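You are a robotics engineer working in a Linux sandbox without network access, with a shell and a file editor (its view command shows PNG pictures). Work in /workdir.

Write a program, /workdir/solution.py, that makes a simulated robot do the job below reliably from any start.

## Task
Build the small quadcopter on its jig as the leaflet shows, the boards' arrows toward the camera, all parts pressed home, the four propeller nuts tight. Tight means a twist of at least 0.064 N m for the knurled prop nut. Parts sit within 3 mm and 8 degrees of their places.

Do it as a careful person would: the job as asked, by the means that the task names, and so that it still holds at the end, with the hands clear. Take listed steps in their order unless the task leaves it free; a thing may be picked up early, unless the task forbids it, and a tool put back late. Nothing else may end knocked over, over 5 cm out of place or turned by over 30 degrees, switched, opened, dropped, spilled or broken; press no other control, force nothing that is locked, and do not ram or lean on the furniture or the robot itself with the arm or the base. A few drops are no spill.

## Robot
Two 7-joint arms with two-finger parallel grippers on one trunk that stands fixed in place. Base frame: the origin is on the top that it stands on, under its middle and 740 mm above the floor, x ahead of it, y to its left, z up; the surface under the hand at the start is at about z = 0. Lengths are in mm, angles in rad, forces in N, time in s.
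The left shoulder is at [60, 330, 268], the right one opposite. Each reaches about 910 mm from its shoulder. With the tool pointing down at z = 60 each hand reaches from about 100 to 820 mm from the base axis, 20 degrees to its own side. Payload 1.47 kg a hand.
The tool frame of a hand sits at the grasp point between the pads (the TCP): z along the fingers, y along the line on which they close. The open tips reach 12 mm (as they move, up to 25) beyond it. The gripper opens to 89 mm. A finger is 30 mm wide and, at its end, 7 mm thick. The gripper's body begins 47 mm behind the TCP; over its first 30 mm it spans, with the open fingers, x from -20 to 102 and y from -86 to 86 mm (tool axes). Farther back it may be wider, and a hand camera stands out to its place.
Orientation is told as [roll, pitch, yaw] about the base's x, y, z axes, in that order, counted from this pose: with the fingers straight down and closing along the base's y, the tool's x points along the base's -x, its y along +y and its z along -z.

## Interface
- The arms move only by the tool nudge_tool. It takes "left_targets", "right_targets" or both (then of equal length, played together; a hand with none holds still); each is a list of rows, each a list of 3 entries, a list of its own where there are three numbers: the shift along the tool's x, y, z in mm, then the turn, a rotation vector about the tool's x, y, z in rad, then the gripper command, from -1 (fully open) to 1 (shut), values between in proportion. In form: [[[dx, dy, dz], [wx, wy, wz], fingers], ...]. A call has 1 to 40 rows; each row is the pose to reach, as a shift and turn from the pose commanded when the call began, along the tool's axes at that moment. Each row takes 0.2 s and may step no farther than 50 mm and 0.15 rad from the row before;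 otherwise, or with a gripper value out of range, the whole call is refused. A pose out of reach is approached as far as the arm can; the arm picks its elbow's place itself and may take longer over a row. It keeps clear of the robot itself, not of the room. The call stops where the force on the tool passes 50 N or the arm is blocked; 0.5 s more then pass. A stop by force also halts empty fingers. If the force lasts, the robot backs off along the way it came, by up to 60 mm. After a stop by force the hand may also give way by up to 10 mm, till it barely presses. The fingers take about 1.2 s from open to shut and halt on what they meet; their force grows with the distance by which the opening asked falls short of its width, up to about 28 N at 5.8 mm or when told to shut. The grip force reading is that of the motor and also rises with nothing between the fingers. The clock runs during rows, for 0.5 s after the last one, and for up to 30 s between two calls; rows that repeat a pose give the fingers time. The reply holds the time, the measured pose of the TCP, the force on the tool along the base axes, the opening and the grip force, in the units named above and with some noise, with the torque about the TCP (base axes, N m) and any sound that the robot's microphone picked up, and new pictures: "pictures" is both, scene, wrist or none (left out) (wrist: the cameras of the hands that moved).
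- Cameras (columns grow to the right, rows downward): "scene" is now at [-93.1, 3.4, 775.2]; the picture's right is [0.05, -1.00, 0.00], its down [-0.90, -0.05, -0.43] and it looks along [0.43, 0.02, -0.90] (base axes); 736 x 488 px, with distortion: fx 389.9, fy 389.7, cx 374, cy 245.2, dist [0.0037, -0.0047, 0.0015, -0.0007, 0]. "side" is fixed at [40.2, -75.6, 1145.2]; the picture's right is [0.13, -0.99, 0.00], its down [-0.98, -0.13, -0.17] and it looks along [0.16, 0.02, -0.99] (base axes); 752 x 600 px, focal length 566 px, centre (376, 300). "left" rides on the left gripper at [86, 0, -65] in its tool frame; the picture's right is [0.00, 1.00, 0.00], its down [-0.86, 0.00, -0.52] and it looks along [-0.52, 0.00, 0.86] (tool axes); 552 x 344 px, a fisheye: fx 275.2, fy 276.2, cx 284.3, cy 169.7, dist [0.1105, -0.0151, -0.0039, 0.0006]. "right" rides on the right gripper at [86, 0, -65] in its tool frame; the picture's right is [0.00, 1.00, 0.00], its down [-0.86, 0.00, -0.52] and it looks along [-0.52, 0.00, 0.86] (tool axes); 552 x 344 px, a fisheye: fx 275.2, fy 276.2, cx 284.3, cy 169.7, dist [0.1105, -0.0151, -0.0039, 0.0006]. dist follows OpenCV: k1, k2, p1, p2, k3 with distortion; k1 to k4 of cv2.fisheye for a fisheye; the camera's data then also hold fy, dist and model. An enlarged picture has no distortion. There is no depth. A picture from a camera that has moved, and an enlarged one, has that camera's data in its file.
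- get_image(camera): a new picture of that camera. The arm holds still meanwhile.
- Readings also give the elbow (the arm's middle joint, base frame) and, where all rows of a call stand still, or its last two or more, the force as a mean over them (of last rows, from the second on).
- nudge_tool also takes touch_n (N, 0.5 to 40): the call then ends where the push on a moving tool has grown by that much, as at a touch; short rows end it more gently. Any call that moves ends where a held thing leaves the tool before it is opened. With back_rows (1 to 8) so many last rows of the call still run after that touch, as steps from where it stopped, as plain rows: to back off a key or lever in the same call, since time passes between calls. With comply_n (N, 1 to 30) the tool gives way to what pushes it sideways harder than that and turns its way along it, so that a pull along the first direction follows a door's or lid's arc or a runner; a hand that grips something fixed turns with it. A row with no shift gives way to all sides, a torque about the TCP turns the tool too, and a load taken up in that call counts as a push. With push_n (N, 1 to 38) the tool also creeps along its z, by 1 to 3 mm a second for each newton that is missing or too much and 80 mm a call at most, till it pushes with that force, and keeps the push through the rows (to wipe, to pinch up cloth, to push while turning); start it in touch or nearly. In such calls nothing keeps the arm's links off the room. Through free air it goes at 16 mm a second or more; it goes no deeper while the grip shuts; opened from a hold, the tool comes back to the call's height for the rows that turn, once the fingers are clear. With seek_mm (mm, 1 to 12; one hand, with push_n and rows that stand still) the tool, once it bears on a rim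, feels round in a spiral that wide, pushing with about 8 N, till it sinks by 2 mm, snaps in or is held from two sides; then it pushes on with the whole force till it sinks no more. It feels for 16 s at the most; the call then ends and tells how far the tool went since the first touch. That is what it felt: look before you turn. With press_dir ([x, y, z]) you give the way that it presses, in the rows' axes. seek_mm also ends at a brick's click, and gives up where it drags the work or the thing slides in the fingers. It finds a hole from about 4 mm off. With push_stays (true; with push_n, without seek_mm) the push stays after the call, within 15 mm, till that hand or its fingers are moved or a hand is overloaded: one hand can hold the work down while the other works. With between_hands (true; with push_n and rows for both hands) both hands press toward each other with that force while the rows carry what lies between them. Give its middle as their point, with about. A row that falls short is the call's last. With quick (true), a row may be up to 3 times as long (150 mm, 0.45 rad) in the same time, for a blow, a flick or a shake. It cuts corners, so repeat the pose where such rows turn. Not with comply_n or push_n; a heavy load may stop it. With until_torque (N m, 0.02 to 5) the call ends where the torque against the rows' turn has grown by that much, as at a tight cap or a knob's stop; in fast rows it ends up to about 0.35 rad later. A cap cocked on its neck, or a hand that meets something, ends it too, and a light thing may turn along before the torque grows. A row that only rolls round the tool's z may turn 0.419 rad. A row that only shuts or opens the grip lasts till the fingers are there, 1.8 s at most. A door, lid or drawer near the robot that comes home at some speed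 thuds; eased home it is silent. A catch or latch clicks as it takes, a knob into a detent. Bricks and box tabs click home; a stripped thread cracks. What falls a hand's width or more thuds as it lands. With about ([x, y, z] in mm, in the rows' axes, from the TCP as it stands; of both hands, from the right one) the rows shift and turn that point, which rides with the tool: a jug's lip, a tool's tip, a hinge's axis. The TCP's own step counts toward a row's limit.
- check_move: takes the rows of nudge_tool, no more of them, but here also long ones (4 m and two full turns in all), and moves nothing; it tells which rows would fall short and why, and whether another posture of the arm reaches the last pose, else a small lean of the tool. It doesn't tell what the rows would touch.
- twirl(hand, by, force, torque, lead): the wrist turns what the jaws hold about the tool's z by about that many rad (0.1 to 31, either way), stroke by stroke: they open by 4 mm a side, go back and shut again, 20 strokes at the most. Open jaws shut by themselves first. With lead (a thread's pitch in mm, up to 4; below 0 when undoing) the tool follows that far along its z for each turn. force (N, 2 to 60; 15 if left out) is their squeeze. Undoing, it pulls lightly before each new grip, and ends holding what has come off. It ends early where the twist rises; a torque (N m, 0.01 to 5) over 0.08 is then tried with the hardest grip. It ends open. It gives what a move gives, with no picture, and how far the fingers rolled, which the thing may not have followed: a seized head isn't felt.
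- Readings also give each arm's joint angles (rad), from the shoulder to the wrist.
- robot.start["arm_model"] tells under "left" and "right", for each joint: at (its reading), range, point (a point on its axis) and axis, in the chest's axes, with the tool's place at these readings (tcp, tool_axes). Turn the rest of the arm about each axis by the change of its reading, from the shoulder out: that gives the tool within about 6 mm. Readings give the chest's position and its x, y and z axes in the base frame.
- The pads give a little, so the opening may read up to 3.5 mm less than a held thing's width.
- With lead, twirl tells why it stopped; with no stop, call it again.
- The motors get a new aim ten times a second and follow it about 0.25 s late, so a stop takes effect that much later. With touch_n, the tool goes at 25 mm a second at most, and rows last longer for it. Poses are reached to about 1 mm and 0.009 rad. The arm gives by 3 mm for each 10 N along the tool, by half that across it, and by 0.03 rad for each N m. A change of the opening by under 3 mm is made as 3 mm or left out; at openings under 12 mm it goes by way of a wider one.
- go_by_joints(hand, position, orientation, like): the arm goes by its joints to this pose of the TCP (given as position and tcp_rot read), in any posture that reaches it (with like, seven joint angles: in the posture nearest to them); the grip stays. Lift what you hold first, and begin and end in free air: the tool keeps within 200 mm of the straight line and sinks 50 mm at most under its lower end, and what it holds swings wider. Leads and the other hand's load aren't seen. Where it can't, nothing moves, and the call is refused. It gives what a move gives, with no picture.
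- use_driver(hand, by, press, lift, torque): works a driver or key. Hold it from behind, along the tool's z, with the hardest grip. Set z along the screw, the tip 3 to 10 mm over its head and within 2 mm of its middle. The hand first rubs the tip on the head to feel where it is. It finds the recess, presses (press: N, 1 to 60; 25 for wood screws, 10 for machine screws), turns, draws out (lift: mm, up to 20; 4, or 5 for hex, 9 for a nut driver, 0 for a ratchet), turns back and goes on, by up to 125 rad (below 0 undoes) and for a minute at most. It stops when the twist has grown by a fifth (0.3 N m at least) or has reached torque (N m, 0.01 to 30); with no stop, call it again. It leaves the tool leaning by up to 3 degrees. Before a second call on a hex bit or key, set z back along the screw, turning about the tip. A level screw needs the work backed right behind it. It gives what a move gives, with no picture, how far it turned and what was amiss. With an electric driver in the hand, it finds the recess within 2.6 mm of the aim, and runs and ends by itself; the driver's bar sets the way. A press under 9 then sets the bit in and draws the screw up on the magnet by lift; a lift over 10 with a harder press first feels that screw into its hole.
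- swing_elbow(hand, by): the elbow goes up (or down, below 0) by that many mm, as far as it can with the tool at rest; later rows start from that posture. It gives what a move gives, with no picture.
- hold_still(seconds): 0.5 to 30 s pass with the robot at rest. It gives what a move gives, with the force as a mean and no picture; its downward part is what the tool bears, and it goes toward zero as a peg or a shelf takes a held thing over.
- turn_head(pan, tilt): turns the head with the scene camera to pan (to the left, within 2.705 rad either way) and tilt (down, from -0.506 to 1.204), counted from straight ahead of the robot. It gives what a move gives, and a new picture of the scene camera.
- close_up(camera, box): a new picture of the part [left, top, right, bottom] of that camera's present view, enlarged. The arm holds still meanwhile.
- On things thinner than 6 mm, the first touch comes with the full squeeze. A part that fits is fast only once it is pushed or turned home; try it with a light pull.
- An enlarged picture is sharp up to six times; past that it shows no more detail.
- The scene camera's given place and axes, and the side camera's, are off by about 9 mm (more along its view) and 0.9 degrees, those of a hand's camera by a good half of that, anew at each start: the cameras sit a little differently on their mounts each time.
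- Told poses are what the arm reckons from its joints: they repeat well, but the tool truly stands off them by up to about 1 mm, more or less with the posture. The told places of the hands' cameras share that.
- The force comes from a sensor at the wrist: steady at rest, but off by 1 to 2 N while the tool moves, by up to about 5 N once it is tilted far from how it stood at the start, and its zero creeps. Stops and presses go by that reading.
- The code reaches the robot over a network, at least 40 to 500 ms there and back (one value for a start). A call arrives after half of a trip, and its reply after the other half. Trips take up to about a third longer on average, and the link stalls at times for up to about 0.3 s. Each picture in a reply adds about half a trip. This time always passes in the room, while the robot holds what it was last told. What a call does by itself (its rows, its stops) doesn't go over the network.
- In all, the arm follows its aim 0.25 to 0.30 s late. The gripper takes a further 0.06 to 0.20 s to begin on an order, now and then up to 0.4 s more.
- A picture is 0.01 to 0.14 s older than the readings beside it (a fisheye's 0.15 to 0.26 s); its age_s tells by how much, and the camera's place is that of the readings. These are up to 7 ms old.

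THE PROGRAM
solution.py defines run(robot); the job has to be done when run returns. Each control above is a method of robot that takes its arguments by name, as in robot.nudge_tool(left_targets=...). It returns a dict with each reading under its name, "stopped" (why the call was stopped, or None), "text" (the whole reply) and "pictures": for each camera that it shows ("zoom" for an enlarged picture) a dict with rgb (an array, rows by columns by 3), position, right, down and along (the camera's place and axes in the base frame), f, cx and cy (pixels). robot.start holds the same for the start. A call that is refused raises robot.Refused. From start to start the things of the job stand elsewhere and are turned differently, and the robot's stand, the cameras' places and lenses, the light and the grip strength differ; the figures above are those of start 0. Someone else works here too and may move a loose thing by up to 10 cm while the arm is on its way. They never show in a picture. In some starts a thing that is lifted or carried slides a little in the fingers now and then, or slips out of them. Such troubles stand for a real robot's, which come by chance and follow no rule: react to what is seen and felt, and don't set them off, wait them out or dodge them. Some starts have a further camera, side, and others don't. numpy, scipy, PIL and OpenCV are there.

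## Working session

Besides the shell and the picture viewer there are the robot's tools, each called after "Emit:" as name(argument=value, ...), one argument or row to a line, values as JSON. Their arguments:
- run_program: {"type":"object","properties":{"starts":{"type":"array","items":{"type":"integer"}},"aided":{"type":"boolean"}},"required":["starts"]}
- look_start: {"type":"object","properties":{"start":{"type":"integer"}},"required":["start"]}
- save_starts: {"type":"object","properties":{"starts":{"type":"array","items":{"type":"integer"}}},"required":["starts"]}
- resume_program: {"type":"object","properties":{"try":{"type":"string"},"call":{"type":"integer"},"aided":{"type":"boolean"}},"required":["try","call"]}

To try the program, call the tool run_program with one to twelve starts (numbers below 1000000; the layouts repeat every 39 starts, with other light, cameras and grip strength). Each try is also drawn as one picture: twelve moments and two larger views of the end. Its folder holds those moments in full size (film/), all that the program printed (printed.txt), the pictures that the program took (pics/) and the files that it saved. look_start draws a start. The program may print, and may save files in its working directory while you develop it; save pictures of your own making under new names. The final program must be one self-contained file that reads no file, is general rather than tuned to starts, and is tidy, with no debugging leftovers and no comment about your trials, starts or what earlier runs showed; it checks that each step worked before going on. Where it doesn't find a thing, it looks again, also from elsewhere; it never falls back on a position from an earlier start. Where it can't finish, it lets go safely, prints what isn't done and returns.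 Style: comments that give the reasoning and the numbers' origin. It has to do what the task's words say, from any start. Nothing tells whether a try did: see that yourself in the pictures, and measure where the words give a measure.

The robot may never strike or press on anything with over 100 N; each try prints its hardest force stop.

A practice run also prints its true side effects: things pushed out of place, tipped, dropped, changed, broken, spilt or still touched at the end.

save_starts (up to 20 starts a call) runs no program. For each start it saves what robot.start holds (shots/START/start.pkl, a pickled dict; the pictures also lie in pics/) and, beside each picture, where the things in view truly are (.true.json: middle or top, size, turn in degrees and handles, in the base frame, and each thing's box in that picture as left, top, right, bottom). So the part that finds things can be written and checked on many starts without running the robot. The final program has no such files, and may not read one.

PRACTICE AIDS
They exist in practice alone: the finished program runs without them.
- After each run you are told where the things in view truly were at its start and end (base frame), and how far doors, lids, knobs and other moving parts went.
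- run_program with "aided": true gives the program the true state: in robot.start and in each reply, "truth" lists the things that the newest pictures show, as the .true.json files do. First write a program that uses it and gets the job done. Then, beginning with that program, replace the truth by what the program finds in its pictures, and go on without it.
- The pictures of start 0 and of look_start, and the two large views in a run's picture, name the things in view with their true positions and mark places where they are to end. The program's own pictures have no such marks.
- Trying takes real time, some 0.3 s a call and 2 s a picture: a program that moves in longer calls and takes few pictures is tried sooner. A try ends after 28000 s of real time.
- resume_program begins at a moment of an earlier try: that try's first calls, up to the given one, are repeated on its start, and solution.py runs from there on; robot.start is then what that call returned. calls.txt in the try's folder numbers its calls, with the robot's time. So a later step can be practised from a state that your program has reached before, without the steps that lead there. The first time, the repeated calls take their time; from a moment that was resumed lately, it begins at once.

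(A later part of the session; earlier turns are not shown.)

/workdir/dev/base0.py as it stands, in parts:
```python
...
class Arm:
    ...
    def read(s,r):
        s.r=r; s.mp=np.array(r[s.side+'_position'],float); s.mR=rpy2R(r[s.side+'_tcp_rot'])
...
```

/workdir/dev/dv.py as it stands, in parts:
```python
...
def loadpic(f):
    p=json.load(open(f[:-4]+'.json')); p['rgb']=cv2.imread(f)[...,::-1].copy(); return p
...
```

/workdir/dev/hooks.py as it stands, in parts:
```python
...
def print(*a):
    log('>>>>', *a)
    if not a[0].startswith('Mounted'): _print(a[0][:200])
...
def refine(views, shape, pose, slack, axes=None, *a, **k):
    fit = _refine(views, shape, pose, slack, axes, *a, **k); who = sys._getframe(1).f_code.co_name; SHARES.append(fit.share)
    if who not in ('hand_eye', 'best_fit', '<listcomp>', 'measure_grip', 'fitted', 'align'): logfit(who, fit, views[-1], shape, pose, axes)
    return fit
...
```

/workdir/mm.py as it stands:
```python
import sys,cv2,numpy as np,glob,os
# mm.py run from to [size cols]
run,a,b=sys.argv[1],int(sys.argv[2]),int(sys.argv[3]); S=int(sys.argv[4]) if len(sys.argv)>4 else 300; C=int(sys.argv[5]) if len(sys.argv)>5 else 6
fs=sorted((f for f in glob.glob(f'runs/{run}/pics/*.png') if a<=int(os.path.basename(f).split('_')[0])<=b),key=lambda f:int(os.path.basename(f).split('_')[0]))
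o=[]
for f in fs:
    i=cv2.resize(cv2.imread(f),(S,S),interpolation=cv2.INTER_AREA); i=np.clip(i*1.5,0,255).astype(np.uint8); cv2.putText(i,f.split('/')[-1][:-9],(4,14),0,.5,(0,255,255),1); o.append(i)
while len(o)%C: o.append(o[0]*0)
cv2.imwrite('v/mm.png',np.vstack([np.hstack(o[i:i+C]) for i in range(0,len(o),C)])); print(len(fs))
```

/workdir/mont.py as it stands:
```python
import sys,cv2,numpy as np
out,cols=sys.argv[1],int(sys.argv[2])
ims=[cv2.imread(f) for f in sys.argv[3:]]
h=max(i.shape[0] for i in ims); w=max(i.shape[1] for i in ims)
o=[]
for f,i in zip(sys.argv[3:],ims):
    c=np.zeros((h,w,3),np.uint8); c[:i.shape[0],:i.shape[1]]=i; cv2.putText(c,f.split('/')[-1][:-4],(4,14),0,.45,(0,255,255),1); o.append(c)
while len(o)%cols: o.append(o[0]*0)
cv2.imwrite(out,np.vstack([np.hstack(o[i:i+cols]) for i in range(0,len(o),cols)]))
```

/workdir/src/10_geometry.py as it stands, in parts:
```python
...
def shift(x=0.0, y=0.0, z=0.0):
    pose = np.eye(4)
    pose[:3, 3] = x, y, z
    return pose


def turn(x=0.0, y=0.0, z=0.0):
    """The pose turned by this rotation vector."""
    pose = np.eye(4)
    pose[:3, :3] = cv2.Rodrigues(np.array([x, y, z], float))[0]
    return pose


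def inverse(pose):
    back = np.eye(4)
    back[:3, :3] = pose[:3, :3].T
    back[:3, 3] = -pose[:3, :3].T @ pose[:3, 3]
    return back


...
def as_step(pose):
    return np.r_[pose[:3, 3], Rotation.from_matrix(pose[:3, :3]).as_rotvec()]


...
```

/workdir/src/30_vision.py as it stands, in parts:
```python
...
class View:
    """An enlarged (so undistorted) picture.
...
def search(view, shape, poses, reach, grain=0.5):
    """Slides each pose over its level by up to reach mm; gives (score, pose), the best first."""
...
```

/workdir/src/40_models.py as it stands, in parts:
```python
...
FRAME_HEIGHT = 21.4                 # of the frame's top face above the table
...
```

View /workdir/v/m1.png

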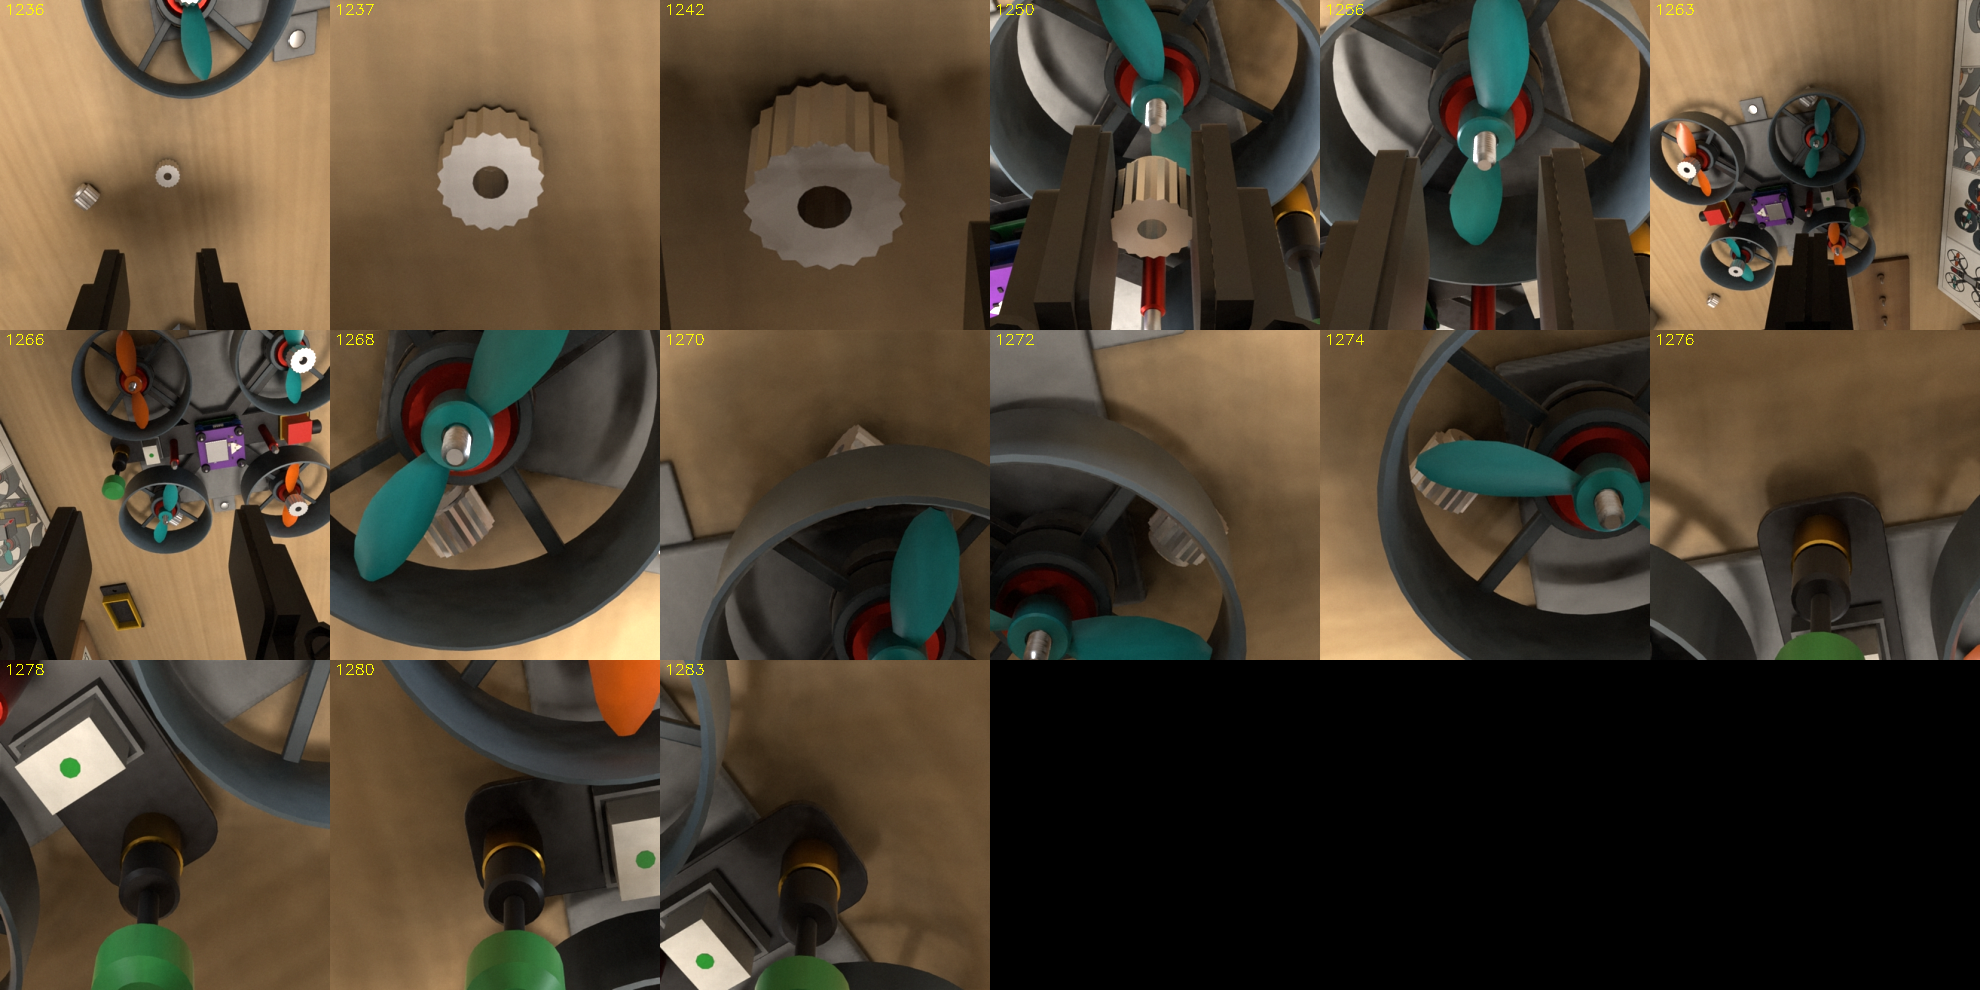

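View /workdir/v/m2.png

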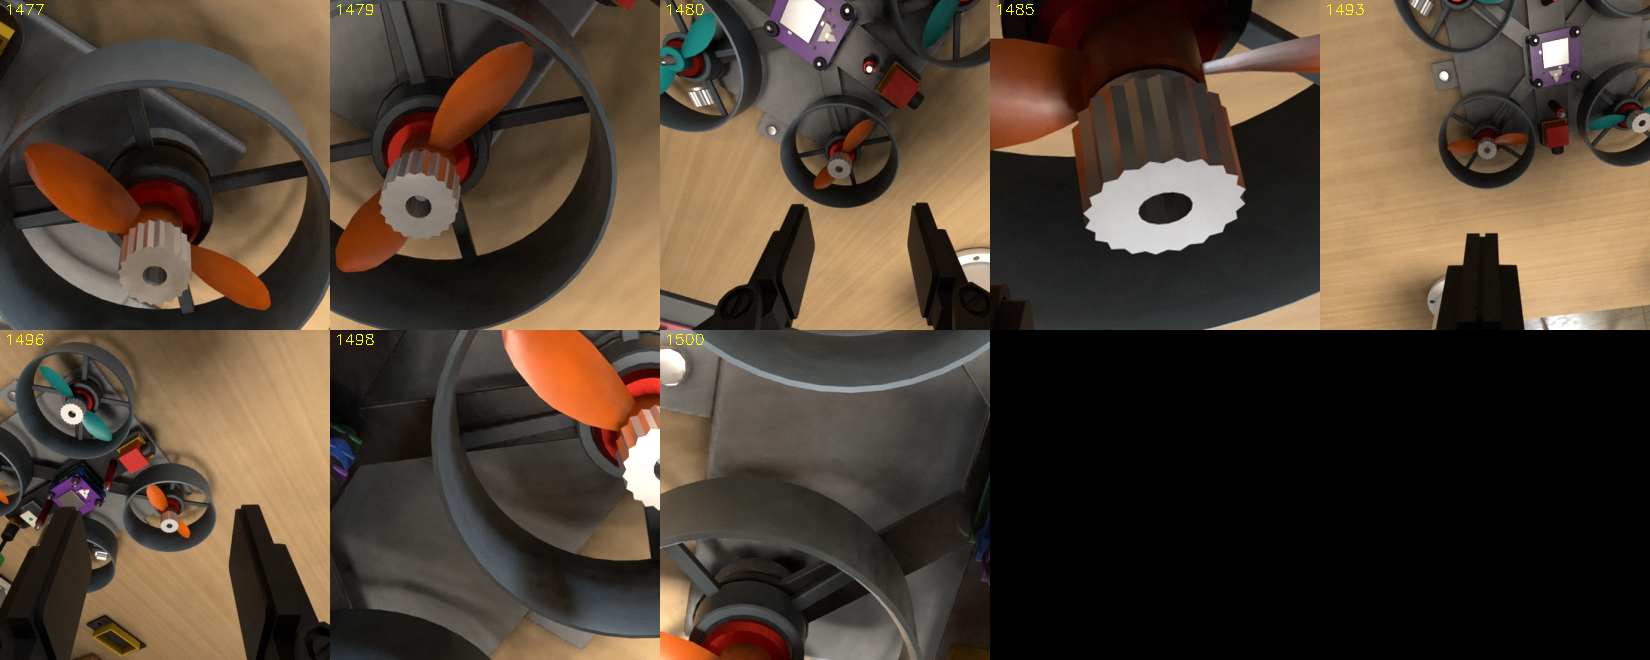

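View /workdir/v/m3.png

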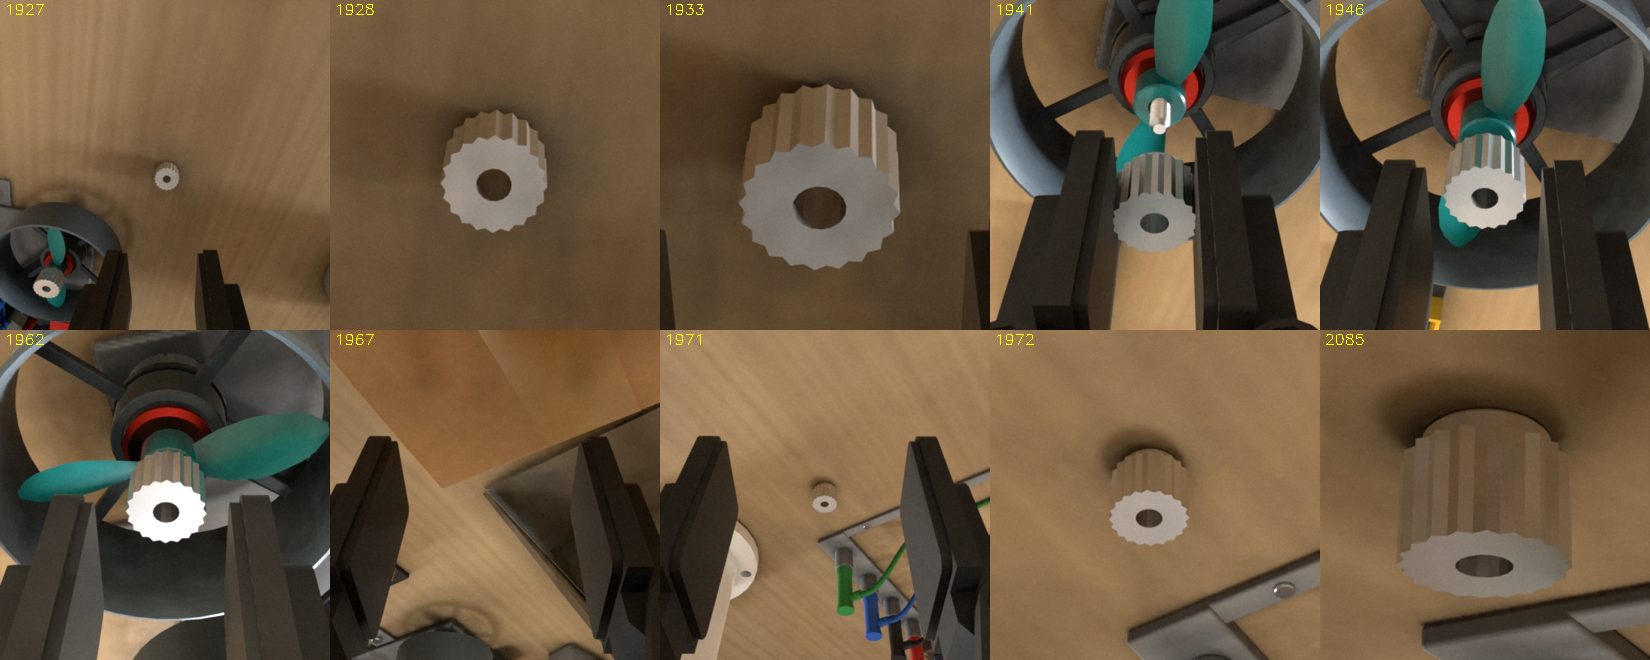

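```bash
cd /workdir && grep -h "did not go down" runs/032_start*/printed.txt | sort | uniq -c; echo; grep -h "did not go down" runs/029_start*/printed.txt | sort | uniq -c; echo; grep -n "def align" -A22 runs/032_start76/solution.py | head -40; cat dev/t_align.py; cat dev/st.py; grep -n "def search" -A32 src/30_vision.py; grep -n "def refine" -A48 src/30_vision.py;  grep -n "def best_fit" -A12 src/*.py
```

```text
      1 The antenna did not go down; leading it on anew.
      5 The battery did not go down; leading it on anew.
      2 The guard did not go down; leading it on anew.
      7 The orange propeller did not go down; leading it on anew.
      2 The receiver did not go down; leading it on anew.
      2 The speed control board did not go down; leading it on anew.
      2 The teal propeller did not go down; leading it on anew.

      2 The camera did not go down; leading it on anew.
      3 The orange propeller did not go down; leading it on anew.
      2 The receiver did not go down; leading it on anew.

2344:    def align(self, move):
2345-        """Measures the part in the fingers and its seat in one picture, so that the camera's error cancels."""
2346-        arm, kind = move.arm, move.kind
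2347-        held, mouth = carry(arm.pose @ inverse(move.grip), kind.middle), move.goal[:3, 3] + [0, 0, move.seat.entry]
2348-        view = arm.view((held + mouth) / 2, max(kind.radius + np.linalg.norm(held - mouth) / 2, 36))
2349-        self.measure_grip(move, view)
2350-        view.screens += placed(kind.shape, arm.pose @ inverse(move.grip))
2351-        # The battery's seat is the deck, which has some play on its pins.
2352-        shape = self.room.mounted[-1].shape() if kind is BATTERY else self.room.assembly()
2353-        frame = refine([view], shape, arm.frame, (1, 1, 0.4, 0.001, 0.001, 0.002), shift(*move.goal[:3, 3])).pose
2354-        move.goal = frame @ move.on_frame
2355-
2356-    def height_on_seat(self, move, expected):
2357-        """How far above its place a picture shows the part; inf if it does not show it there."""
2358-        arm, kind = move.arm, move.kind
2359-        view = arm.view(carry(move.goal, kind.middle), max(kind.radius + 10, 36))
2360-        view.screens += placed(self.room.assembly(), move.goal @ inverse(move.on_frame))
2361-        poses = [shift(z=height) @ move.goal for height in (expected, *np.arange(0, move.seat.entry + 2, 2.5))]
2362-        fit = best_fit(view, kind.shape, poses, 1.5, (0.5, 0.5, 1.5, 0.01, 0.01, 0.03 if kind.period else 0.001))
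2363-        return fit.pose[2, 3] - move.goal[2, 3] if fit.share > 0.4 else np.inf
2364-
2365-    def is_beside_seat(self, move):
2366-        """The antenna can slide off its socket's rim and come down as far outside, 10 mm off its axis."""
exec(open('/workdir/dev/st.py').read())
import re
def loadview(f):
    d=pickle.load(open(f,'rb')); rgb=cv2.imdecode(d['jpg'],1)
    P=d['pose']; pic=dict(position=P[:3,3],right=P[:3,0],down=P[:3,1],along=P[:3,2],f=d['f'],cx=d['centre'][0]+.5,cy=d['centre'][1]+.5,rgb=rgb)
    return View(pic,screens=[Solid(*s) for s in d['screens']],wood=d['wood']),d
def cases(run):
    states=sorted(int(f.split('_')[-1][:-4]) for f in glob.glob(f'/workdir/runs/{run}/dbg/state_*.pkl'))
    L=open(f'/workdir/runs/{run}/log.txt').read().split('\n')
    for f in sorted(glob.glob(f'/workdir/runs/{run}/dbg/*_align.jpg')):
        n=int(os.path.basename(f)[:4]); g=f.replace('align.jpg','measure_grip.pkl')
        if not os.path.exists(g): g=f.replace('align.jpg','antenna.pkl')
        before=[s for s in states if s<n]; i=len(before)-1; after=[s for s in states if s>n]
        job=state(run,after[0] if after else before[-1]); room=job.mover.room; room.mounted=room.mounted[:i]
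        side=[l for l in L if 'next_move' in l and int(l[1:].split()[0])<=n][-1].split('next_move ')[1].split()[0]
        arm=[a for a in job.mover.arms if a.side==side][0]
        if arm.frame is None: continue
        view,d=loadview(g); failed=any('did not go down' in l and n<int(l[1:].split()[0])<=n+3 for l in L if l.startswith('['))
        yield n,SEATS[i],room,arm,view,d,failed
if __name__=='__main__':
  for run in sys.argv[1:]:
    for n,seat,room,arm,view,d,failed in cases(run):
        view.screens+=placed(seat.kind.shape,d['poses'][0])
        shape=room.mounted[-1].shape() if seat.kind is BATTERY else room.assembly()
        goal=arm.frame@seat.poses[0]; axes=shift(*goal[:3,3]); slack=(1,1,.4,.001,.001,.002)
        def off(fit): return (fit.pose@seat.poses[0]-goal)[:3,3]
        t=time.time(); old=_refine([view],shape,arm.frame,slack,axes); t1=time.time()
        s=search(view,shape,[arm.frame],3,0.3)[0][1]
        a=_refine([view],shape,arm.frame,slack,axes,s,reaches=(1,.6,.4,.4)); t2=time.time()
        b=max([_refine([view],shape,arm.frame,slack,axes,shift(*p)@arm.frame,reaches=(1,.6,.4,.4)) for p in ring_of(1.2,0,4)],key=lambda f:f.share); t3=time.time()
        if failed or max(a.share,b.share)>old.share+.03 or a.share<old.share-.05:
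            print(run[4:],n,seat.kind.name[:6],'FAIL' if failed else 'ok  ',f'old {old.share:.2f}',off(old),f'search {a.share:.2f}',off(a),f'ring {b.share:.2f}',off(b),f'{t1-t:.1f} {t2-t1:.1f} {t3-t2:.1f}',flush=True)
import sys, os, glob, time
os.makedirs('/tmp/off', exist_ok=True); os.chdir('/tmp/off')
exec(open('/workdir/dev/dv.py').read()); exec(open('/workdir/dev/hooks.py').read()); print=_print
def state(run,n):
    global R
    job,i=U(open(f'/workdir/runs/{run}/dbg/state_{n}.pkl','rb')).load(); R=job.lookout.robot; R.t,R.t0=0,time.time(); return job
174:def search(view, shape, poses, reach, grain=0.5):
175-    """Slides each pose over its level by up to reach mm; gives (score, pose), the best first."""
176-    slider, found = Slider(view, poses[0][:3, 3], reach, grain), []
177-    for pose in poses:
178-        scores, count = slider.scores(shape, pose)
179-        if count >= 10:
180-            v, u = np.unravel_index(scores.argmax(), scores.shape)
181-            middle = carry(pose, np.mean([solid.pose[:3, 3] for solid in shape], 0))
182-            moved = view.on_level(view.project(middle) + slider.shrink * (np.array([u, v]) - slider.span), middle[2])
183-            found.append((scores[v, u] / count, shift(*(moved - middle)) @ pose))
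184-    return sorted(found, key=lambda entry: -entry[0])
185-
186-
187:def search_in_space(views, shape, poses, place, reach, grain):
188-    """The same with several views, for poses about one place that may also be shifted in height.
189-
190-    A short outline meets edges by chance more readily, so the score grows with the root of the length.
191-    """
192-    shifts = grid_of(*[np.arange(-reach, reach + grain, grain)] * 3)
193-    shifts = shifts[np.linalg.norm(shifts, axis=1) < reach]
194-    sliders, found = [Slider(view, place, 1.4 * reach, grain) for view in views], []
195-    cells = [np.clip(np.rint((view.project(place + shifts) - view.project(place)) / slider.shrink).astype(int)
196-                     + slider.span, 0, 2 * slider.span).T for view, slider in zip(views, sliders)]
197-    for pose in poses:
198-        maps, counts = zip(*(slider.scores(shape, pose) for slider in sliders))
199-        scores = sum(one[v, u] for one, (u, v) in zip(maps, cells)) / np.sqrt(sum(counts) + 10)
200-        found.append((scores.max(), shift(*shifts[scores.argmax()]) @ pose))
201-    return found
202-
203-
204-# share: how much of the outline lies on edges. hits: how many of its points. info: the inverse covariance.
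205-Fit = collections.namedtuple("Fit", "pose share hits info")
206-
207-
208-def refine(views, shape, pose, slack, axes=None, start=None, reaches=(1.6, 1.0, 0.6, 0.4, 0.4), pitch=1.0):
209-    """Fits the pose to the edges of the views.
210-
211-    slack: how far it may lie from the given pose, as three shifts and three turns along axes
212-    (by default the base's axes at the shape's origin). start: a better first guess.
213-    reaches: how far, in mm, edges are looked for in each round.
214-    """
215-    axes = shift(*pose[:3, 3]) if axes is None else axes
216-    local, probes = inverse(axes) @ pose, np.diag([0.02] * 3 + [0.0005] * 3)
217-    # The arm stands about a millimetre off its told pose, so each of several views has a shift of its own.
218-    slack = np.r_[slack, np.full(3 * len(views), 1.0 if len(views) > 1 else 1e-3)]
219-    unknowns = np.zeros(len(slack))
208:def refine(views, shape, pose, slack, axes=None, start=None, reaches=(1.6, 1.0, 0.6, 0.4, 0.4), pitch=1.0):
209-    """Fits the pose to the edges of the views.
210-
211-    slack: how far it may lie from the given pose, as three shifts and three turns along axes
212-    (by default the base's axes at the shape's origin). start: a better first guess.
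213-    reaches: how far, in mm, edges are looked for in each round.
214-    """
215-    axes = shift(*pose[:3, 3]) if axes is None else axes
216-    local, probes = inverse(axes) @ pose, np.diag([0.02] * 3 + [0.0005] * 3)
217-    # The arm stands about a millimetre off its told pose, so each of several views has a shift of its own.
218-    slack = np.r_[slack, np.full(3 * len(views), 1.0 if len(views) > 1 else 1e-3)]
219-    unknowns = np.zeros(len(slack))
220-    if start is not None:
221-        unknowns[:6] = as_step(inverse(axes) @ start @ inverse(local))
222-    for reach in reaches:
223-        info, pull, hits, total = np.zeros((len(slack),) * 2), np.zeros(len(slack)), 0, 0
224-        for i, view in enumerate(views):
225-            mix = np.eye(6, len(slack))
226-            mix[:3, 6 + 3 * i:9 + 3 * i] = np.eye(3)
227-            step = mix @ unknowns
228-            pose = axes @ as_pose(step) @ local
229-            points, pixels, normals = view.edges_of(shape, pose, pitch)
230-            if not len(points):
231-                continue
232-            scale = view.scale(carry(pose, points.mean(0)))
233-            span = max(2.0, reach * scale)
234-            error = view.nearest_edges(pixels, normals, span)
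235-            weight = np.nan_to_num(np.clip(1 - (error / span) ** 2, 0, 1) ** 2)
236-            hits += np.sum(np.abs(error) < max(1.0, 0.25 * scale))
237-            total += len(points)
238-            slopes = np.column_stack([
239-                ((view.project(carry(axes @ as_pose(step + probe) @ local, points)) - pixels)
240-                 * normals).sum(1) / probe.sum() for probe in probes]) @ mix
241-            # Neighbouring points share their errors, so each counts as no better than 0.3 mm.
242-            weight /= max(1.0, 0.3 * scale) ** 2
243-            info += slopes.T @ (slopes * weight[:, None])
244-            pull += slopes.T @ (np.nan_to_num(error) * weight)
245-        unknowns += np.linalg.solve(info + np.diag(slack ** -2.0), pull - unknowns / slack ** 2)
246-    return Fit(axes @ as_pose(unknowns[:6]) @ local, hits / max(total, 20), hits, info[:6, :6])
247-
248-
249-def best_fit(view, shape, poses, reach, slack, axes=None):
250-    """The fit from the first pose if it convinces; else the best from all, each slid by up to reach.
251-
252-    One picture hardly tells a shift along its sight, so a fit has to earn each millimetre that
253-    it lies from the first pose, a sideways one more than one in height.
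254-    """
255-    def worth(fit):
256-        x, y, z = (fit.pose - poses[0])[:3, 3]
src/30_vision.py:249:def best_fit(view, shape, poses, reach, slack, axes=None):
src/30_vision.py-250-    """The fit from the first pose if it convinces; else the best from all, each slid by up to reach.
src/30_vision.py-251-
src/30_vision.py-252-    One picture hardly tells a shift along its sight, so a fit has to earn each millimetre that
src/30_vision.py-253-    it lies from the first pose, a sideways one more than one in height.
src/30_vision.py-254-    """
src/30_vision.py-255-    def worth(fit):
src/30_vision.py-256-        x, y, z = (fit.pose - poses[0])[:3, 3]
src/30_vision.py-257-        return fit.share - 0.04 * np.hypot(x, y) - 0.015 * abs(z)
src/30_vision.py-258-
src/30_vision.py-259-    fits = [refine([view], shape, poses[0], slack, axes)]
src/30_vision.py-260-    if fits[0].share < 0.75:
src/30_vision.py-261-        starts = search(view, shape, poses[:1], reach, 0.3) + search(view, shape, poses[1:] or poses, reach, 0.3)[:4]
```

```bash
cd /workdir && sed -n 1,250p src/40_models.py
```

```text
# ---------------------------------------------------------------------------------------------
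# The kit, as measured in enlarged pictures. The frame's origin is the middle of its top face,
# x toward the camera's pocket. A part's origin is the middle of its underside, as it is mounted.
# ---------------------------------------------------------------------------------------------

MOTORS = [(60.0 * a, 66.0 * b) for a, b in CORNERS]
STACK_PINS = [(15.25 * a, 15.25 * b) for a, b in CORNERS]
STANDOFFS = (40.0, 0.0), (-40.0, 0.0)
FRAME_HEIGHT = 21.4                 # of the frame's top face above the table
PLATE_HEIGHT = 8.7                  # of the jig's plate and of the rack's
PEG_HEIGHT = 15.4                   # of the propellers on their rack


def frame_shape():
    shape = [box(23.7, 23.7, 0, 7, (66, 0), 1.08, "tbsh"),              # camera pocket
             box(16.7, 22.7, 0, 7, (-60, 0), 1.08, "tbsh"),             # receiver pocket
             cylinder(13.5, 0, 13.2, (-88, 0), 8, "bs"),                # antenna socket
             cylinder(12.66, 12.2, 14, (-88, 0), 9.45, "th")]
    for at in MOTORS:
        shape += [cylinder(31, -3, 0, at, edges="t"), cylinder(23, 3, 14.3, at, edges="ts"),
                  cylinder(20, 13.3, 16, at, edges="t"), cylinder(5, 16, 32.5, at, edges="s"),
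                  cylinder(3, 32, 34, at, edges="t")]
    for at in STACK_PINS:
        shape += [cylinder(6, 0, 2.4, at, edges="t"), cylinder(3, 2.4, 31.5, at, edges="s"),
                  cylinder(1.6, 31, 33, at, edges="t")]
    for at in STANDOFFS:
        shape += [cylinder(7.5, 0, 36.2, at), cylinder(5, 36.2, 42.5, at, edges="s"),
                  cylinder(3, 42, 44, at, edges="t")]
    return shape


def jig_shape():
    """The frame's plates and the jig under them. They only serve as obstacles."""
    shape = [box(156, 168, -FRAME_HEIGHT, -13), box(24, 212, -FRAME_HEIGHT, -13),
             box(180, 29, -4, 0, (-9, 0)), box(42, 42, -4, 0)]
    shape += [box(178, 15, -4, 0).moved(turn(z=np.arctan2(y, x))) for x, y in MOTORS[:2]]
    return shape + [cylinder(31, -13, 0, at) for at in MOTORS]


def board_shape():
    shape = [box(38, 38, 3.9, 5.4, edges="n")]
    return shape + [cylinder(7.5, 0, 9, at, 3.7, "nh") for at in STACK_PINS]


def guard_shape():
    """The wall flares toward its upper rim."""
    shape = [cylinder(86, 0, 26, bore=82.3, edges="b"), cylinder(88.3, 26, 30, bore=86, edges="th"),
             cylinder(82.5, 0, 0.1, bore=82.3, edges="h"), cylinder(28.6, 0, 12, bore=24.1, edges="tbh")]
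    spoke = box(27, 3.75, 0, 3, (27.7, 0), edges="t")
    return shape + [spoke.moved(turn(z=i * np.pi / 2)) for i in range(4)]


def ring_of(radius, z, count=12):
    angle = (np.arange(count) + 0.5) * 2 * np.pi / count
    return np.c_[radius * np.cos(angle), radius * np.sin(angle), np.full(count, z)]


def grid_of(xs, ys, zs):
    return np.array(list(itertools.product(xs, ys, zs)), float)


class Kind:
    """A kind of part.

    colours: names of colours, each with the points where it shows; the first is the plainest.
    lying: the same for when it lies any other way, if they differ.
    rests: the poses in which it is laid out, the usual one first.
    period: the turn about its z after which it looks the same; 0 if it is round.
    sides: (turn about its z, width, height of the fingertips) for each way to close the fingers on it.
    press: if it snaps in, the heights of the fingertips where they shut and where they press it.
    """

    def __init__(self, name, shape, colours, period, sides, press=None, rests=(np.eye(4),), lying=None):
        self.name, self.shape, self.colours, self.rests, self.period = name, shape, colours, rests, period
        self.sides, self.press, self.lying = sides, press, lying or colours
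        self.cloud = cloud_of(shape)
        self.middle = (self.cloud.min(0) + self.cloud.max(0)) / 2
        self.radius = np.hypot(*((self.cloud - self.middle) @ rests[0][:2, :3].T).T).max()

    def marks(self, pose):
        """Its colours with the points where they show at this pose."""
        return [(colour, carry(pose, spots))
                for colour, spots in (self.lying if lean(pose) > 0.3 else self.colours).items()]

    def lowest(self, pose):
        return carry(pose, self.cloud)[:, 2].min()

    def grounded(self, pose):
        """The pose with the same turn that stands on the table, with the middle over the origin."""
        return shift(*-carry(pose, self.middle)[:2], -self.lowest(pose)) @ pose

    def faces(self):
        """The poses in which it may come to lie; what is over 40 mm tall topples."""
        poses = map(self.grounded, self.attitudes(np.pi / 2))
        return [pose for pose in poses if carry(pose, self.cloud)[:, 2].max() < 40]

    def attitudes(self, step):
        """Its turns from upright to upside down, about step rad apart, but for turns about the vertical."""
        for tilt in np.arange(0, 3.15, step):
            count = max(1, 4 * round(np.pi / 2 * np.sin(tilt) / step))
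            for spin in range(max(1, round(count * self.period / 2 / np.pi))):
                yield turn(y=tilt) @ turn(z=spin * 2 * np.pi / count)


def all_round(ways, width, tips, first=0.0):
    return [(first + way * 2 * np.pi / ways, width, tips) for way in range(ways)]


def board(name, colour):
    """The colour shows best along the edges, between the grommets."""
    spots = np.vstack([grid_of((-17.5, 17.5), (-9, -5, 5, 9), [5.4]),
                       grid_of((-9, -5, 5, 9), (-17.5, 17.5), [5.4])])
    return Kind(name, board_shape(), {colour: spots}, np.pi / 2, all_round(4, 38, 1.2))


def propeller(colour):
    """The twisted blades have no fixed outline, so only the hub's edges count. Its underside is countersunk."""
    shape = [cylinder(13.7, 0.4, 8.5, bore=5.6, edges="fs"), cylinder(12.7, 8.5, 9, bore=5.6, edges="th"),
             cylinder(12.7, 0, 0.4, bore=7.3, edges="bh"), cylinder(8, 0.8, 0.9, bore=5.6, edges="h"),
             box(31, 12, 1, 8, (22.5, 0), edges=""), box(31, 12, 1, 8, (-22.5, 0), edges="")]
    spots = np.vstack([grid_of((-33, -27, -21, -15, 15, 21, 27, 33), [0], [4.5]), ring_of(4.7, 9, 4)])
    return Kind(colour + " propeller", shape, {colour: spots}, np.pi, all_round(2, 13.7, 1.0),
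                rests=[shift(z=PEG_HEIGHT), np.eye(4)])


FRAME, JIG = frame_shape(), jig_shape()
ON_ITS_SIDE = turn(y=np.pi / 2)

BOARDS = board("speed control board", "green"), board("flight control board", "blue"), board("video board", "purple")
PROPELLERS = ORANGE_PROPELLER, TEAL_PROPELLER = propeller("orange"), propeller("teal")
CAMERA = Kind(
    "camera",
    [box(19, 19, 0, 20.6)]
    + placed([cylinder(12, 9.5, 17.5), cylinder(10, 17, 18.5, edges="t")], shift(z=13.5) @ ON_ITS_SIDE),
    {"red": grid_of((-6, 0, 6), (-6, 0, 6), [20.6])},
    2 * np.pi, all_round(2, 19, 10.0), press=(26, 20.6),
    lying={"red": grid_of((-6, 0), (-6, 6), (3, 10, 17))})
RECEIVER = Kind(
    "receiver",
    [box(12, 18, 0, 18)],
    {"pale": grid_of((-3, 3), (-6.5, -4.5, 4.5, 6.5), [18])},
    np.pi, all_round(2, 18, 9.0), press=(23.5, 18), rests=[shift(z=6) @ ON_ITS_SIDE, np.eye(4)],
    lying={"pale": grid_of([-3], (-5, 0, 5), (4, 9, 14))})
ANTENNA = Kind(
    "antenna",
    [cylinder(6.5, 0.7, 15.3, edges="bs"), cylinder(12, 15.3, 27), cylinder(10, 27, 28.2, edges="t"),
     cylinder(4, 28.2, 50, edges="s"), cylinder(16.6, 52.9, 63), cylinder(10, 50, 66, edges="tb")],
    {"green": grid_of([-7], (-4, 0, 4), (55, 58, 61)), "black": grid_of([-3], (-2.5, 2.5), (19, 23))},
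    0, all_round(24, 16.6, 50.0), press=(71.5, 66),
    rests=[shift(z=z) @ turn(y=np.radians(angle)) for z, angle in ((4.6, 86), (3.4, 75), (16, 97.5), (13, 86))])
GUARD = Kind(
    "guard",
    guard_shape(),
    {"dark": np.vstack([ring_of(43.5, 30), ring_of(13.2, 12, 8)])},
    np.pi / 2, all_round(24, 28.6, 4.0), press=(8.5, 3))       # the fingers shut on its hub, over the spokes
NUT = Kind(
    "nut",
    [cylinder(16.3, 3, 14, bore=5.6, edges="tbsh"), cylinder(12.8, 0, 14, bore=5.6, edges="bsh")],
    {"pale": ring_of(5.5, 14, 8)},
    0, all_round(24, 16.3, 3.0), lying={"busy": grid_of((-3, 3), (-3, 3), (5, 11))})
DECK = Kind(
    "deck",
    [box(98.2, 36, 0, 3.5), box(66, 36, 3.5, 14, wall=1.55, edges="tbsh")]
    + [cylinder(8, 0, 3.5, at, 5.9, "h") for at in STANDOFFS],
    {"yellow": np.vstack([grid_of((-27, -9, 9, 27), (-17, 17), [13.5]), grid_of((-32, 32), (-8, 8), [13.5])])},
    np.pi, all_round(2, 36, 1.5) + all_round(2, 66, 5.0, np.pi / 2),
    press=(19.5, 3.5),                                          # on the floor of its pocket
    lying={"dark": grid_of((-45, -27, -9, 9, 27, 45), (-11, 11), [0])})
BATTERY = Kind(
    "battery",
    [box(60, 30, 0, 22.9, edges="bs"), box(58.7, 30, 22, 23, edges="t"), box(48.9, 29.9, 22, 23, edges="t")],
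    {"pale": grid_of((-20, -10, 0, 10, 20), (-10, 10), [23]), "dark": grid_of((-27, 27), (-9, 0, 9), [23])},
    np.pi, all_round(2, 30, 13.0) + all_round(2, 60, 13.0, np.pi / 2), press=(28.5, 23),
    lying={"grey": grid_of((-24, -8, 8, 24), (-9, 9), (5, 18))})
KINDS = (*BOARDS, *PROPELLERS, CAMERA, RECEIVER, ANTENNA, GUARD, NUT, DECK, BATTERY)

LEAFLET = placed([box(428, 306, -3, 0, (0, 153))], turn(z=np.pi / 2) @ turn(x=np.pi / 3))


class Seat:
    """Where a part belongs on the frame.

    guide: the height of the pins, shaft or pocket that lead it there.
    ways: into how many equal turns about its z it fits there alike, counted from angle.
    push: the force with which it is led down in the fingers.
    let_go: how far above its place it may be when they open.
    rest: how far above its place it then stands. A catch holds it 1.4 mm up till it is pressed.
    aside: how far along the frame from its middle it is pressed.
    """

    def __init__(self, kind, at, height, guide, ways, angle=0.0, push=14, let_go=3.0, rest=0.0, aside=0.0):
        self.kind, self.entry, self.push, self.let_go, self.aside = kind, guide - height, push, let_go, aside
        self.rest = 1.4 if kind.press else rest
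        self.poses = [shift(*at, height) @ turn(z=angle + i * 2 * np.pi / ways) for i in range(ways)]
        self.name = f"{kind.name} at x {at[0]:.0f}, y {at[1]:.0f} of the frame"


# The leaflet's steps in their order. It shows the guards' spokes along the diagonals, the blades
# across the frame, and teal propellers front left and rear right.
SEATS = [
    *(Seat(kind, (0, 0), 2.4 + 9 * i, 33, 1) for i, kind in enumerate(BOARDS)),
    # Over the receiver's middle the shut fingers would graze the rear standoff.
    Seat(RECEIVER, (-60, 0), 0, 7, 2, aside=-4),
    Seat(CAMERA, (66, 0), 0, 7, 1),
    # The antenna hangs in slanted fingers, where a harder push would swing it.
    Seat(ANTENNA, (-88, 0), 0, 14, 24, push=8),
    # A guard that is pushed over its motor's edge cocks and wedges; let go there, it slides down.
    *(Seat(GUARD, at, 0, 16, 4, np.pi / 4, push=4, let_go=16.5) for at in MOTORS),
    *(Seat(TEAL_PROPELLER if x * y > 0 else ORANGE_PROPELLER, (x, y), 16, 34, 2, np.pi / 2) for x, y in MOTORS),
    # A nut drops onto its thread six turns above its place.
    *(Seat(NUT, at, 25, 34, 24, push=10, let_go=8.2, rest=4.8) for at in MOTORS),
    Seat(DECK, (0, 0), 36.2, 44, 2),
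    Seat(BATTERY, (0, 0), 40.9, 50.2, 2, let_go=3.5),
]


class Part:
    """One part, at a pose; merit tells how well it matched there. One that has fallen may lie anyhow."""

    def __init__(self, kind, pose, merit=1.0, fallen=False):
        self.kind, self.pose, self.merit, self.fallen = kind, pose, merit, fallen
        self.measured = False               # whether the pose comes from close views
        self.set_down = False               # whether a hand has put it there

    def centre(self):
        return carry(self.pose, self.kind.middle)

    def is_lying(self):
        return lean(self.pose) > 0.3

    def is_on_peg(self):
        return self.kind in PROPELLERS and not self.fallen and self.pose[2, 3] > PEG_HEIGHT - 3

    def lies_about(self, rest, tolerance):
        """Whether it lies as in that pose, but for its place and a turn about the vertical."""
        return self.pose[2, :3] @ rest[2, :3] > np.cos(tolerance)

    def is_ready(self):
        """Whether it can go to its seat as it lies."""
        return self.lies_about(ANTENNA.rests[0], 0.35) if self.kind is ANTENNA else lean(self.pose) < 0.1

    def shape(self):
        return placed(self.kind.shape, self.pose)

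    def cloud(self):
        return carry(self.pose, self.kind.cloud)
```

```bash
cd /workdir && python3 - <<'E'
import glob,re,numpy as np
rows=[]
for f in sorted(glob.glob('runs/0[23]*_start*/log.txt')):
    L=open(f).read().split('\n')
    for i,l in enumerate(L):
        if 'touch 10 off' in l:
            m=re.search(r'off \[([^\]]*)\] F \[([^\]]*)\]',l); off=[float(x) for x in m.group(1).split()]
            nxt=[x for x in L[i+1:i+4] if 'height_on_seat' in x or 'did not' in x]
            rows.append((round(off[2]-9,1),f.split('/')[1],off[:2],m.group(2),(nxt[0].split(']',1)[1][:70] if nxt else '')))
h=np.array([r[0] for r in rows]); print(len(h), np.histogram(h,np.arange(2,12,.5)))
for r in sorted(rows)[-22:]: print(r)
E
cat dev/dv.py | head -20; cat runs/034_start104/pics/1250_zoom.json | head -c 700
```

```text
84 (array([ 0,  0,  1,  1, 24, 38,  7,  1,  0,  6,  5,  1,  0,  0,  0,  0,  0,
        0,  0]), array([ 2. ,  2.5,  3. ,  3.5,  4. ,  4.5,  5. ,  5.5,  6. ,  6.5,  7. ,
        7.5,  8. ,  8.5,  9. ,  9.5, 10. , 10.5, 11. , 11.5]))
(4.8, '032_start98', [-0.35, -0.1], '0.1, 0.3, 0.6', '   fit height_on_seat 0.88 [ 0.36  0.29  0.56 -0.08 -0.08 -0.  ] colou')
(4.9, '032_start84', [-0.78, 0.39], '0.7, -0.4, 1.6', '   fit height_on_seat 0.80 [-0.03  0.28  0.33 -0.2  -0.44 -0.  ] colou')
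(5.0, '021_start129', [-0.1, -0.2], '-0.7, 0.3, 0.9', '   fit height_on_seat 0.89 [ 0.53 -0.19  0.4   0.29  0.07 -0.  ] colou')
(5.0, '028_start73', [-0.24, -0.26], '-0.8, 0.3, 0.9', '   fit height_on_seat 0.84 [ 0.44  0.43  1.31  0.14  0.05 -0.  ] colou')
(5.0, '029_start105', [-0.39, -0.05], '-0.8, 0.2, -0.3', '   fit height_on_seat 0.86 [ 0.2   0.26  0.8   0.01 -0.19 -0.  ] colou')
(5.0, '029_start62', [0.02, -0.06], '-1.0, -0.2, 0.5', '   fit height_on_seat 0.81 [-0.2   0.7   0.94 -0.05 -0.11 -0.  ] colou')
(5.1, '026_start61', [-0.34, -0.46], '-0.3, 0.1, 0.2', '   fit height_on_seat 0.80 [-0.23 -0.76  0.45  0.07 -0.09 -0.  ] colou')
(5.1, '026_start68', [-0.12, 0.5], '-0.7, 0.8, 0.8', '   fit height_on_seat 0.89 [-0.15  0.67  0.48 -0.07 -0.28 -0.  ] colou')
(5.1, '032_start86', [0.11, -0.29], '-0.2, 0.9, 0.3', '   fit height_on_seat 0.85 [ 0.24 -0.36  0.63  0.02 -0.04 -0.  ] colou')
(5.9, '032_start94', [-0.24, 0.19], '-0.5, 0.3, -1.8', '   fit height_on_seat 0.85 [ 0.86  0.11  0.01 -0.47  0.33 -0.  ] colou')
(6.6, '029_start105', [0.46, 0.34], '-1.6, -0.1, -0.2', '   fit height_on_seat 0.93 [ 0.37 -0.27  0.65 -0.01 -0.02 -0.  ] colou')
(6.6, '032_start96', [0.23, 0.72], '-0.4, -0.7, 0.7', '   fit height_on_seat 0.81 [ 0.8   0.13 -0.08 -0.34  0.43 -0.  ] colou')
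(6.7, '032_start74', [0.53, 0.35], '0.4, -0.2, 1.3', '   fit height_on_seat 0.88 [-0.1  -0.48  0.34  0.02 -0.02 -0.  ] colou')
(6.7, '032_start82', [0.55, 0.56], '0.1, 0.0, -0.5', '   fit height_on_seat 0.84 [ 0.42 -0.08 -0.    0.15  0.15 -0.  ] colou')
(6.9, '029_start141', [0.19, 0.04], '0.4, -0.2, 0.7', '   fit height_on_seat 0.85 [ 0.39 -0.12 -0.12 -0.1  -0.   -0.  ] colou')
(6.9, '032_start94', [0.37, 0.08], '-0.4, 0.5, 0.8', '   fit height_on_seat 0.85 [ 0.48 -0.19  0.46 -0.06  0.04 -0.  ] colou')
(7.0, '029_start105', [0.32, -0.31], '-1.1, -0.5, -0.3', '   fit height_on_seat 0.89 [0.32 0.29 0.   0.38 0.05 0.  ] colour 0.81')
(7.0, '029_start106', [0.14, -0.24], '0.4, 1.1, 1.0', '   fit height_on_seat 0.85 [-0.11 -0.5   0.46 -0.06 -0.11 -0.  ] colou')
(7.1, '032_start76', [0.4, 0.18], '-0.1, 0.0, 0.7', '   fit height_on_seat 0.94 [-0.09  0.05  0.33  0.15 -0.09 -0.  ] colou')
(7.1, '032_start76', [0.44, -0.09], '-0.6, 0.1, 0.9', '   fit height_on_seat 0.89 [ 0.04 -0.16  0.44  0.18 -0.07 -0.  ] colou')
(7.3, '032_start74', [0.88, -0.28], '-0.6, 0.1, 0.7', '   fit height_on_seat 0.82 [ 0.21 -0.48  0.02  0.27  0.28 -0.  ] colou')
(7.8, '032_start96', [0.06, -0.24], '-1.0, -1.0, 1.5', '   fit height_on_seat 0.89 [ 0.71 -0.12  0.85 -0.01  0.53  0.  ] colou')
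import sys,glob,json,pickle,os
for f in sorted(glob.glob('/workdir/src/*.py')): exec(compile(open(f).read(),f,'exec'))
np.set_printoptions(precision=2,suppress=True,linewidth=160)
def loadpic(f):
    p=json.load(open(f[:-4]+'.json')); p['rgb']=cv2.imread(f)[...,::-1].copy(); return p
def draw(view,items,up=1,crop=None,gain=1.0):
    im=cv2.resize(np.clip(view.rgb*gain,0,255).astype(np.uint8),None,fx=up,fy=up,interpolation=cv2.INTER_CUBIC)
    for shape,pose in items:
        _,px,_=view.edges_of(shape,pose,1.0)
        for u,v in (px+.5)*up-.5: cv2.circle(im,(int(u*16),int(v*16)),12,(0,255,255),-1,cv2.LINE_AA,4)
    return im
def save(ims,cols=3,name='/workdir/v/a.png'):
    h=max(i.shape[0] for i in ims); w=max(i.shape[1] for i in ims); o=[]
    for i in ims:
        c=np.zeros((h,w,3),np.uint8); c[:i.shape[0],:i.shape[1]]=i; o.append(c)
    while len(o)%cols: o.append(o[0]*0)
    cv2.imwrite(name,np.vstack([np.hstack(o[i:i+cols]) for i in range(0,len(o),cols)])[...,::-1])
def fitdims(build,dims,obs,free=None,rounds=(1.2,.8,.6,.4,.3,.3),slack=(5,5,5,.05,.05,.05),prior=1.0,verbose=True):
    """obs: list of [views, pose, (slack)]; joint fit of the dims and the poses."""
    dims=dict(dims); free=list(free or dims); d0=np.array([dims[k] for k in free]); n=len(free)
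{"position": [458.6, 241.7, 163.0], "right": [0.8846, -0.4664, -0.0021], "down": [-0.3985, -0.7582, 0.516], "along": [-0.2423, -0.4556, -0.8566], "f": 893.4, "cx": 302.4, "cy": 85.8, "age_s": 0.188}
```

```bash
cd /workdir; export OMP_NUM_THREADS=1 OPENBLAS_NUM_THREADS=1; cat > t_tmp.py <<'E'
exec(open('/workdir/dev/dv.py').read())
P='/workdir/runs/034_start104/pics/'
frame=shift(345,13,FRAME_HEIGHT)@turn(z=np.radians(167))
import re
def fr(view,frame,shape):
    best=None
    for s in [p for _,p in search(view,shape,[frame],8,.3)]:
        f=refine([view],shape,s,(2,2,.4,.001,.001,.01),None,s)
        if best is None or f.share>best.share: best=f
    return best
for a,b in ((1250,1256),(1186,1191),(1125,1130)):
    A,B=View(loadpic(P+f'{a}_zoom.png')),View(loadpic(P+f'{b}_zoom.png'))
    def tcp(v):
        pose=np.eye(4); d=v.pose
        return v.eye
    print(a,A.eye,b,B.eye,'moved',B.eye-A.eye, np.round(as_step(inverse(A.pose)@B.pose)[3:]*57.3,2))
E
python3 t_tmp.py; python3 mm.py 034_start104 1125 1130 500 4; cp v/mm.png v/m1.png; python3 mm.py 034_start104 1186 1191 500 4;  cp v/mm.png v/m2.png; python3 mm.py 034_start104 1250 1256 500 4; python3 mont.py v/m3.png 1 v/m1.png v/m2.png v/mm.png; python3 -c "
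import cv2; i=cv2.imread('/workdir/v/m3.png'); cv2.imwrite('/workdir/v/m3.png',i[:,:1000])"
```

```text
1250 [458.6 241.7 163. ] 1256 [459.7 244.2 162.4] moved [ 1.1  2.5 -0.6] [0.25 0.06 0.04]
1186 [220.2 165.5 163.2] 1191 [219.6 165.6 162.6] moved [-0.6  0.1 -0.6] [-0.03  0.   -0.01]
1125 [230.1 -14.8 162. ] 1130 [230.7 -14.3 161.5] moved [ 0.6  0.5 -0.5] [-0.01 -0.02  0.02]
2
2
2
```

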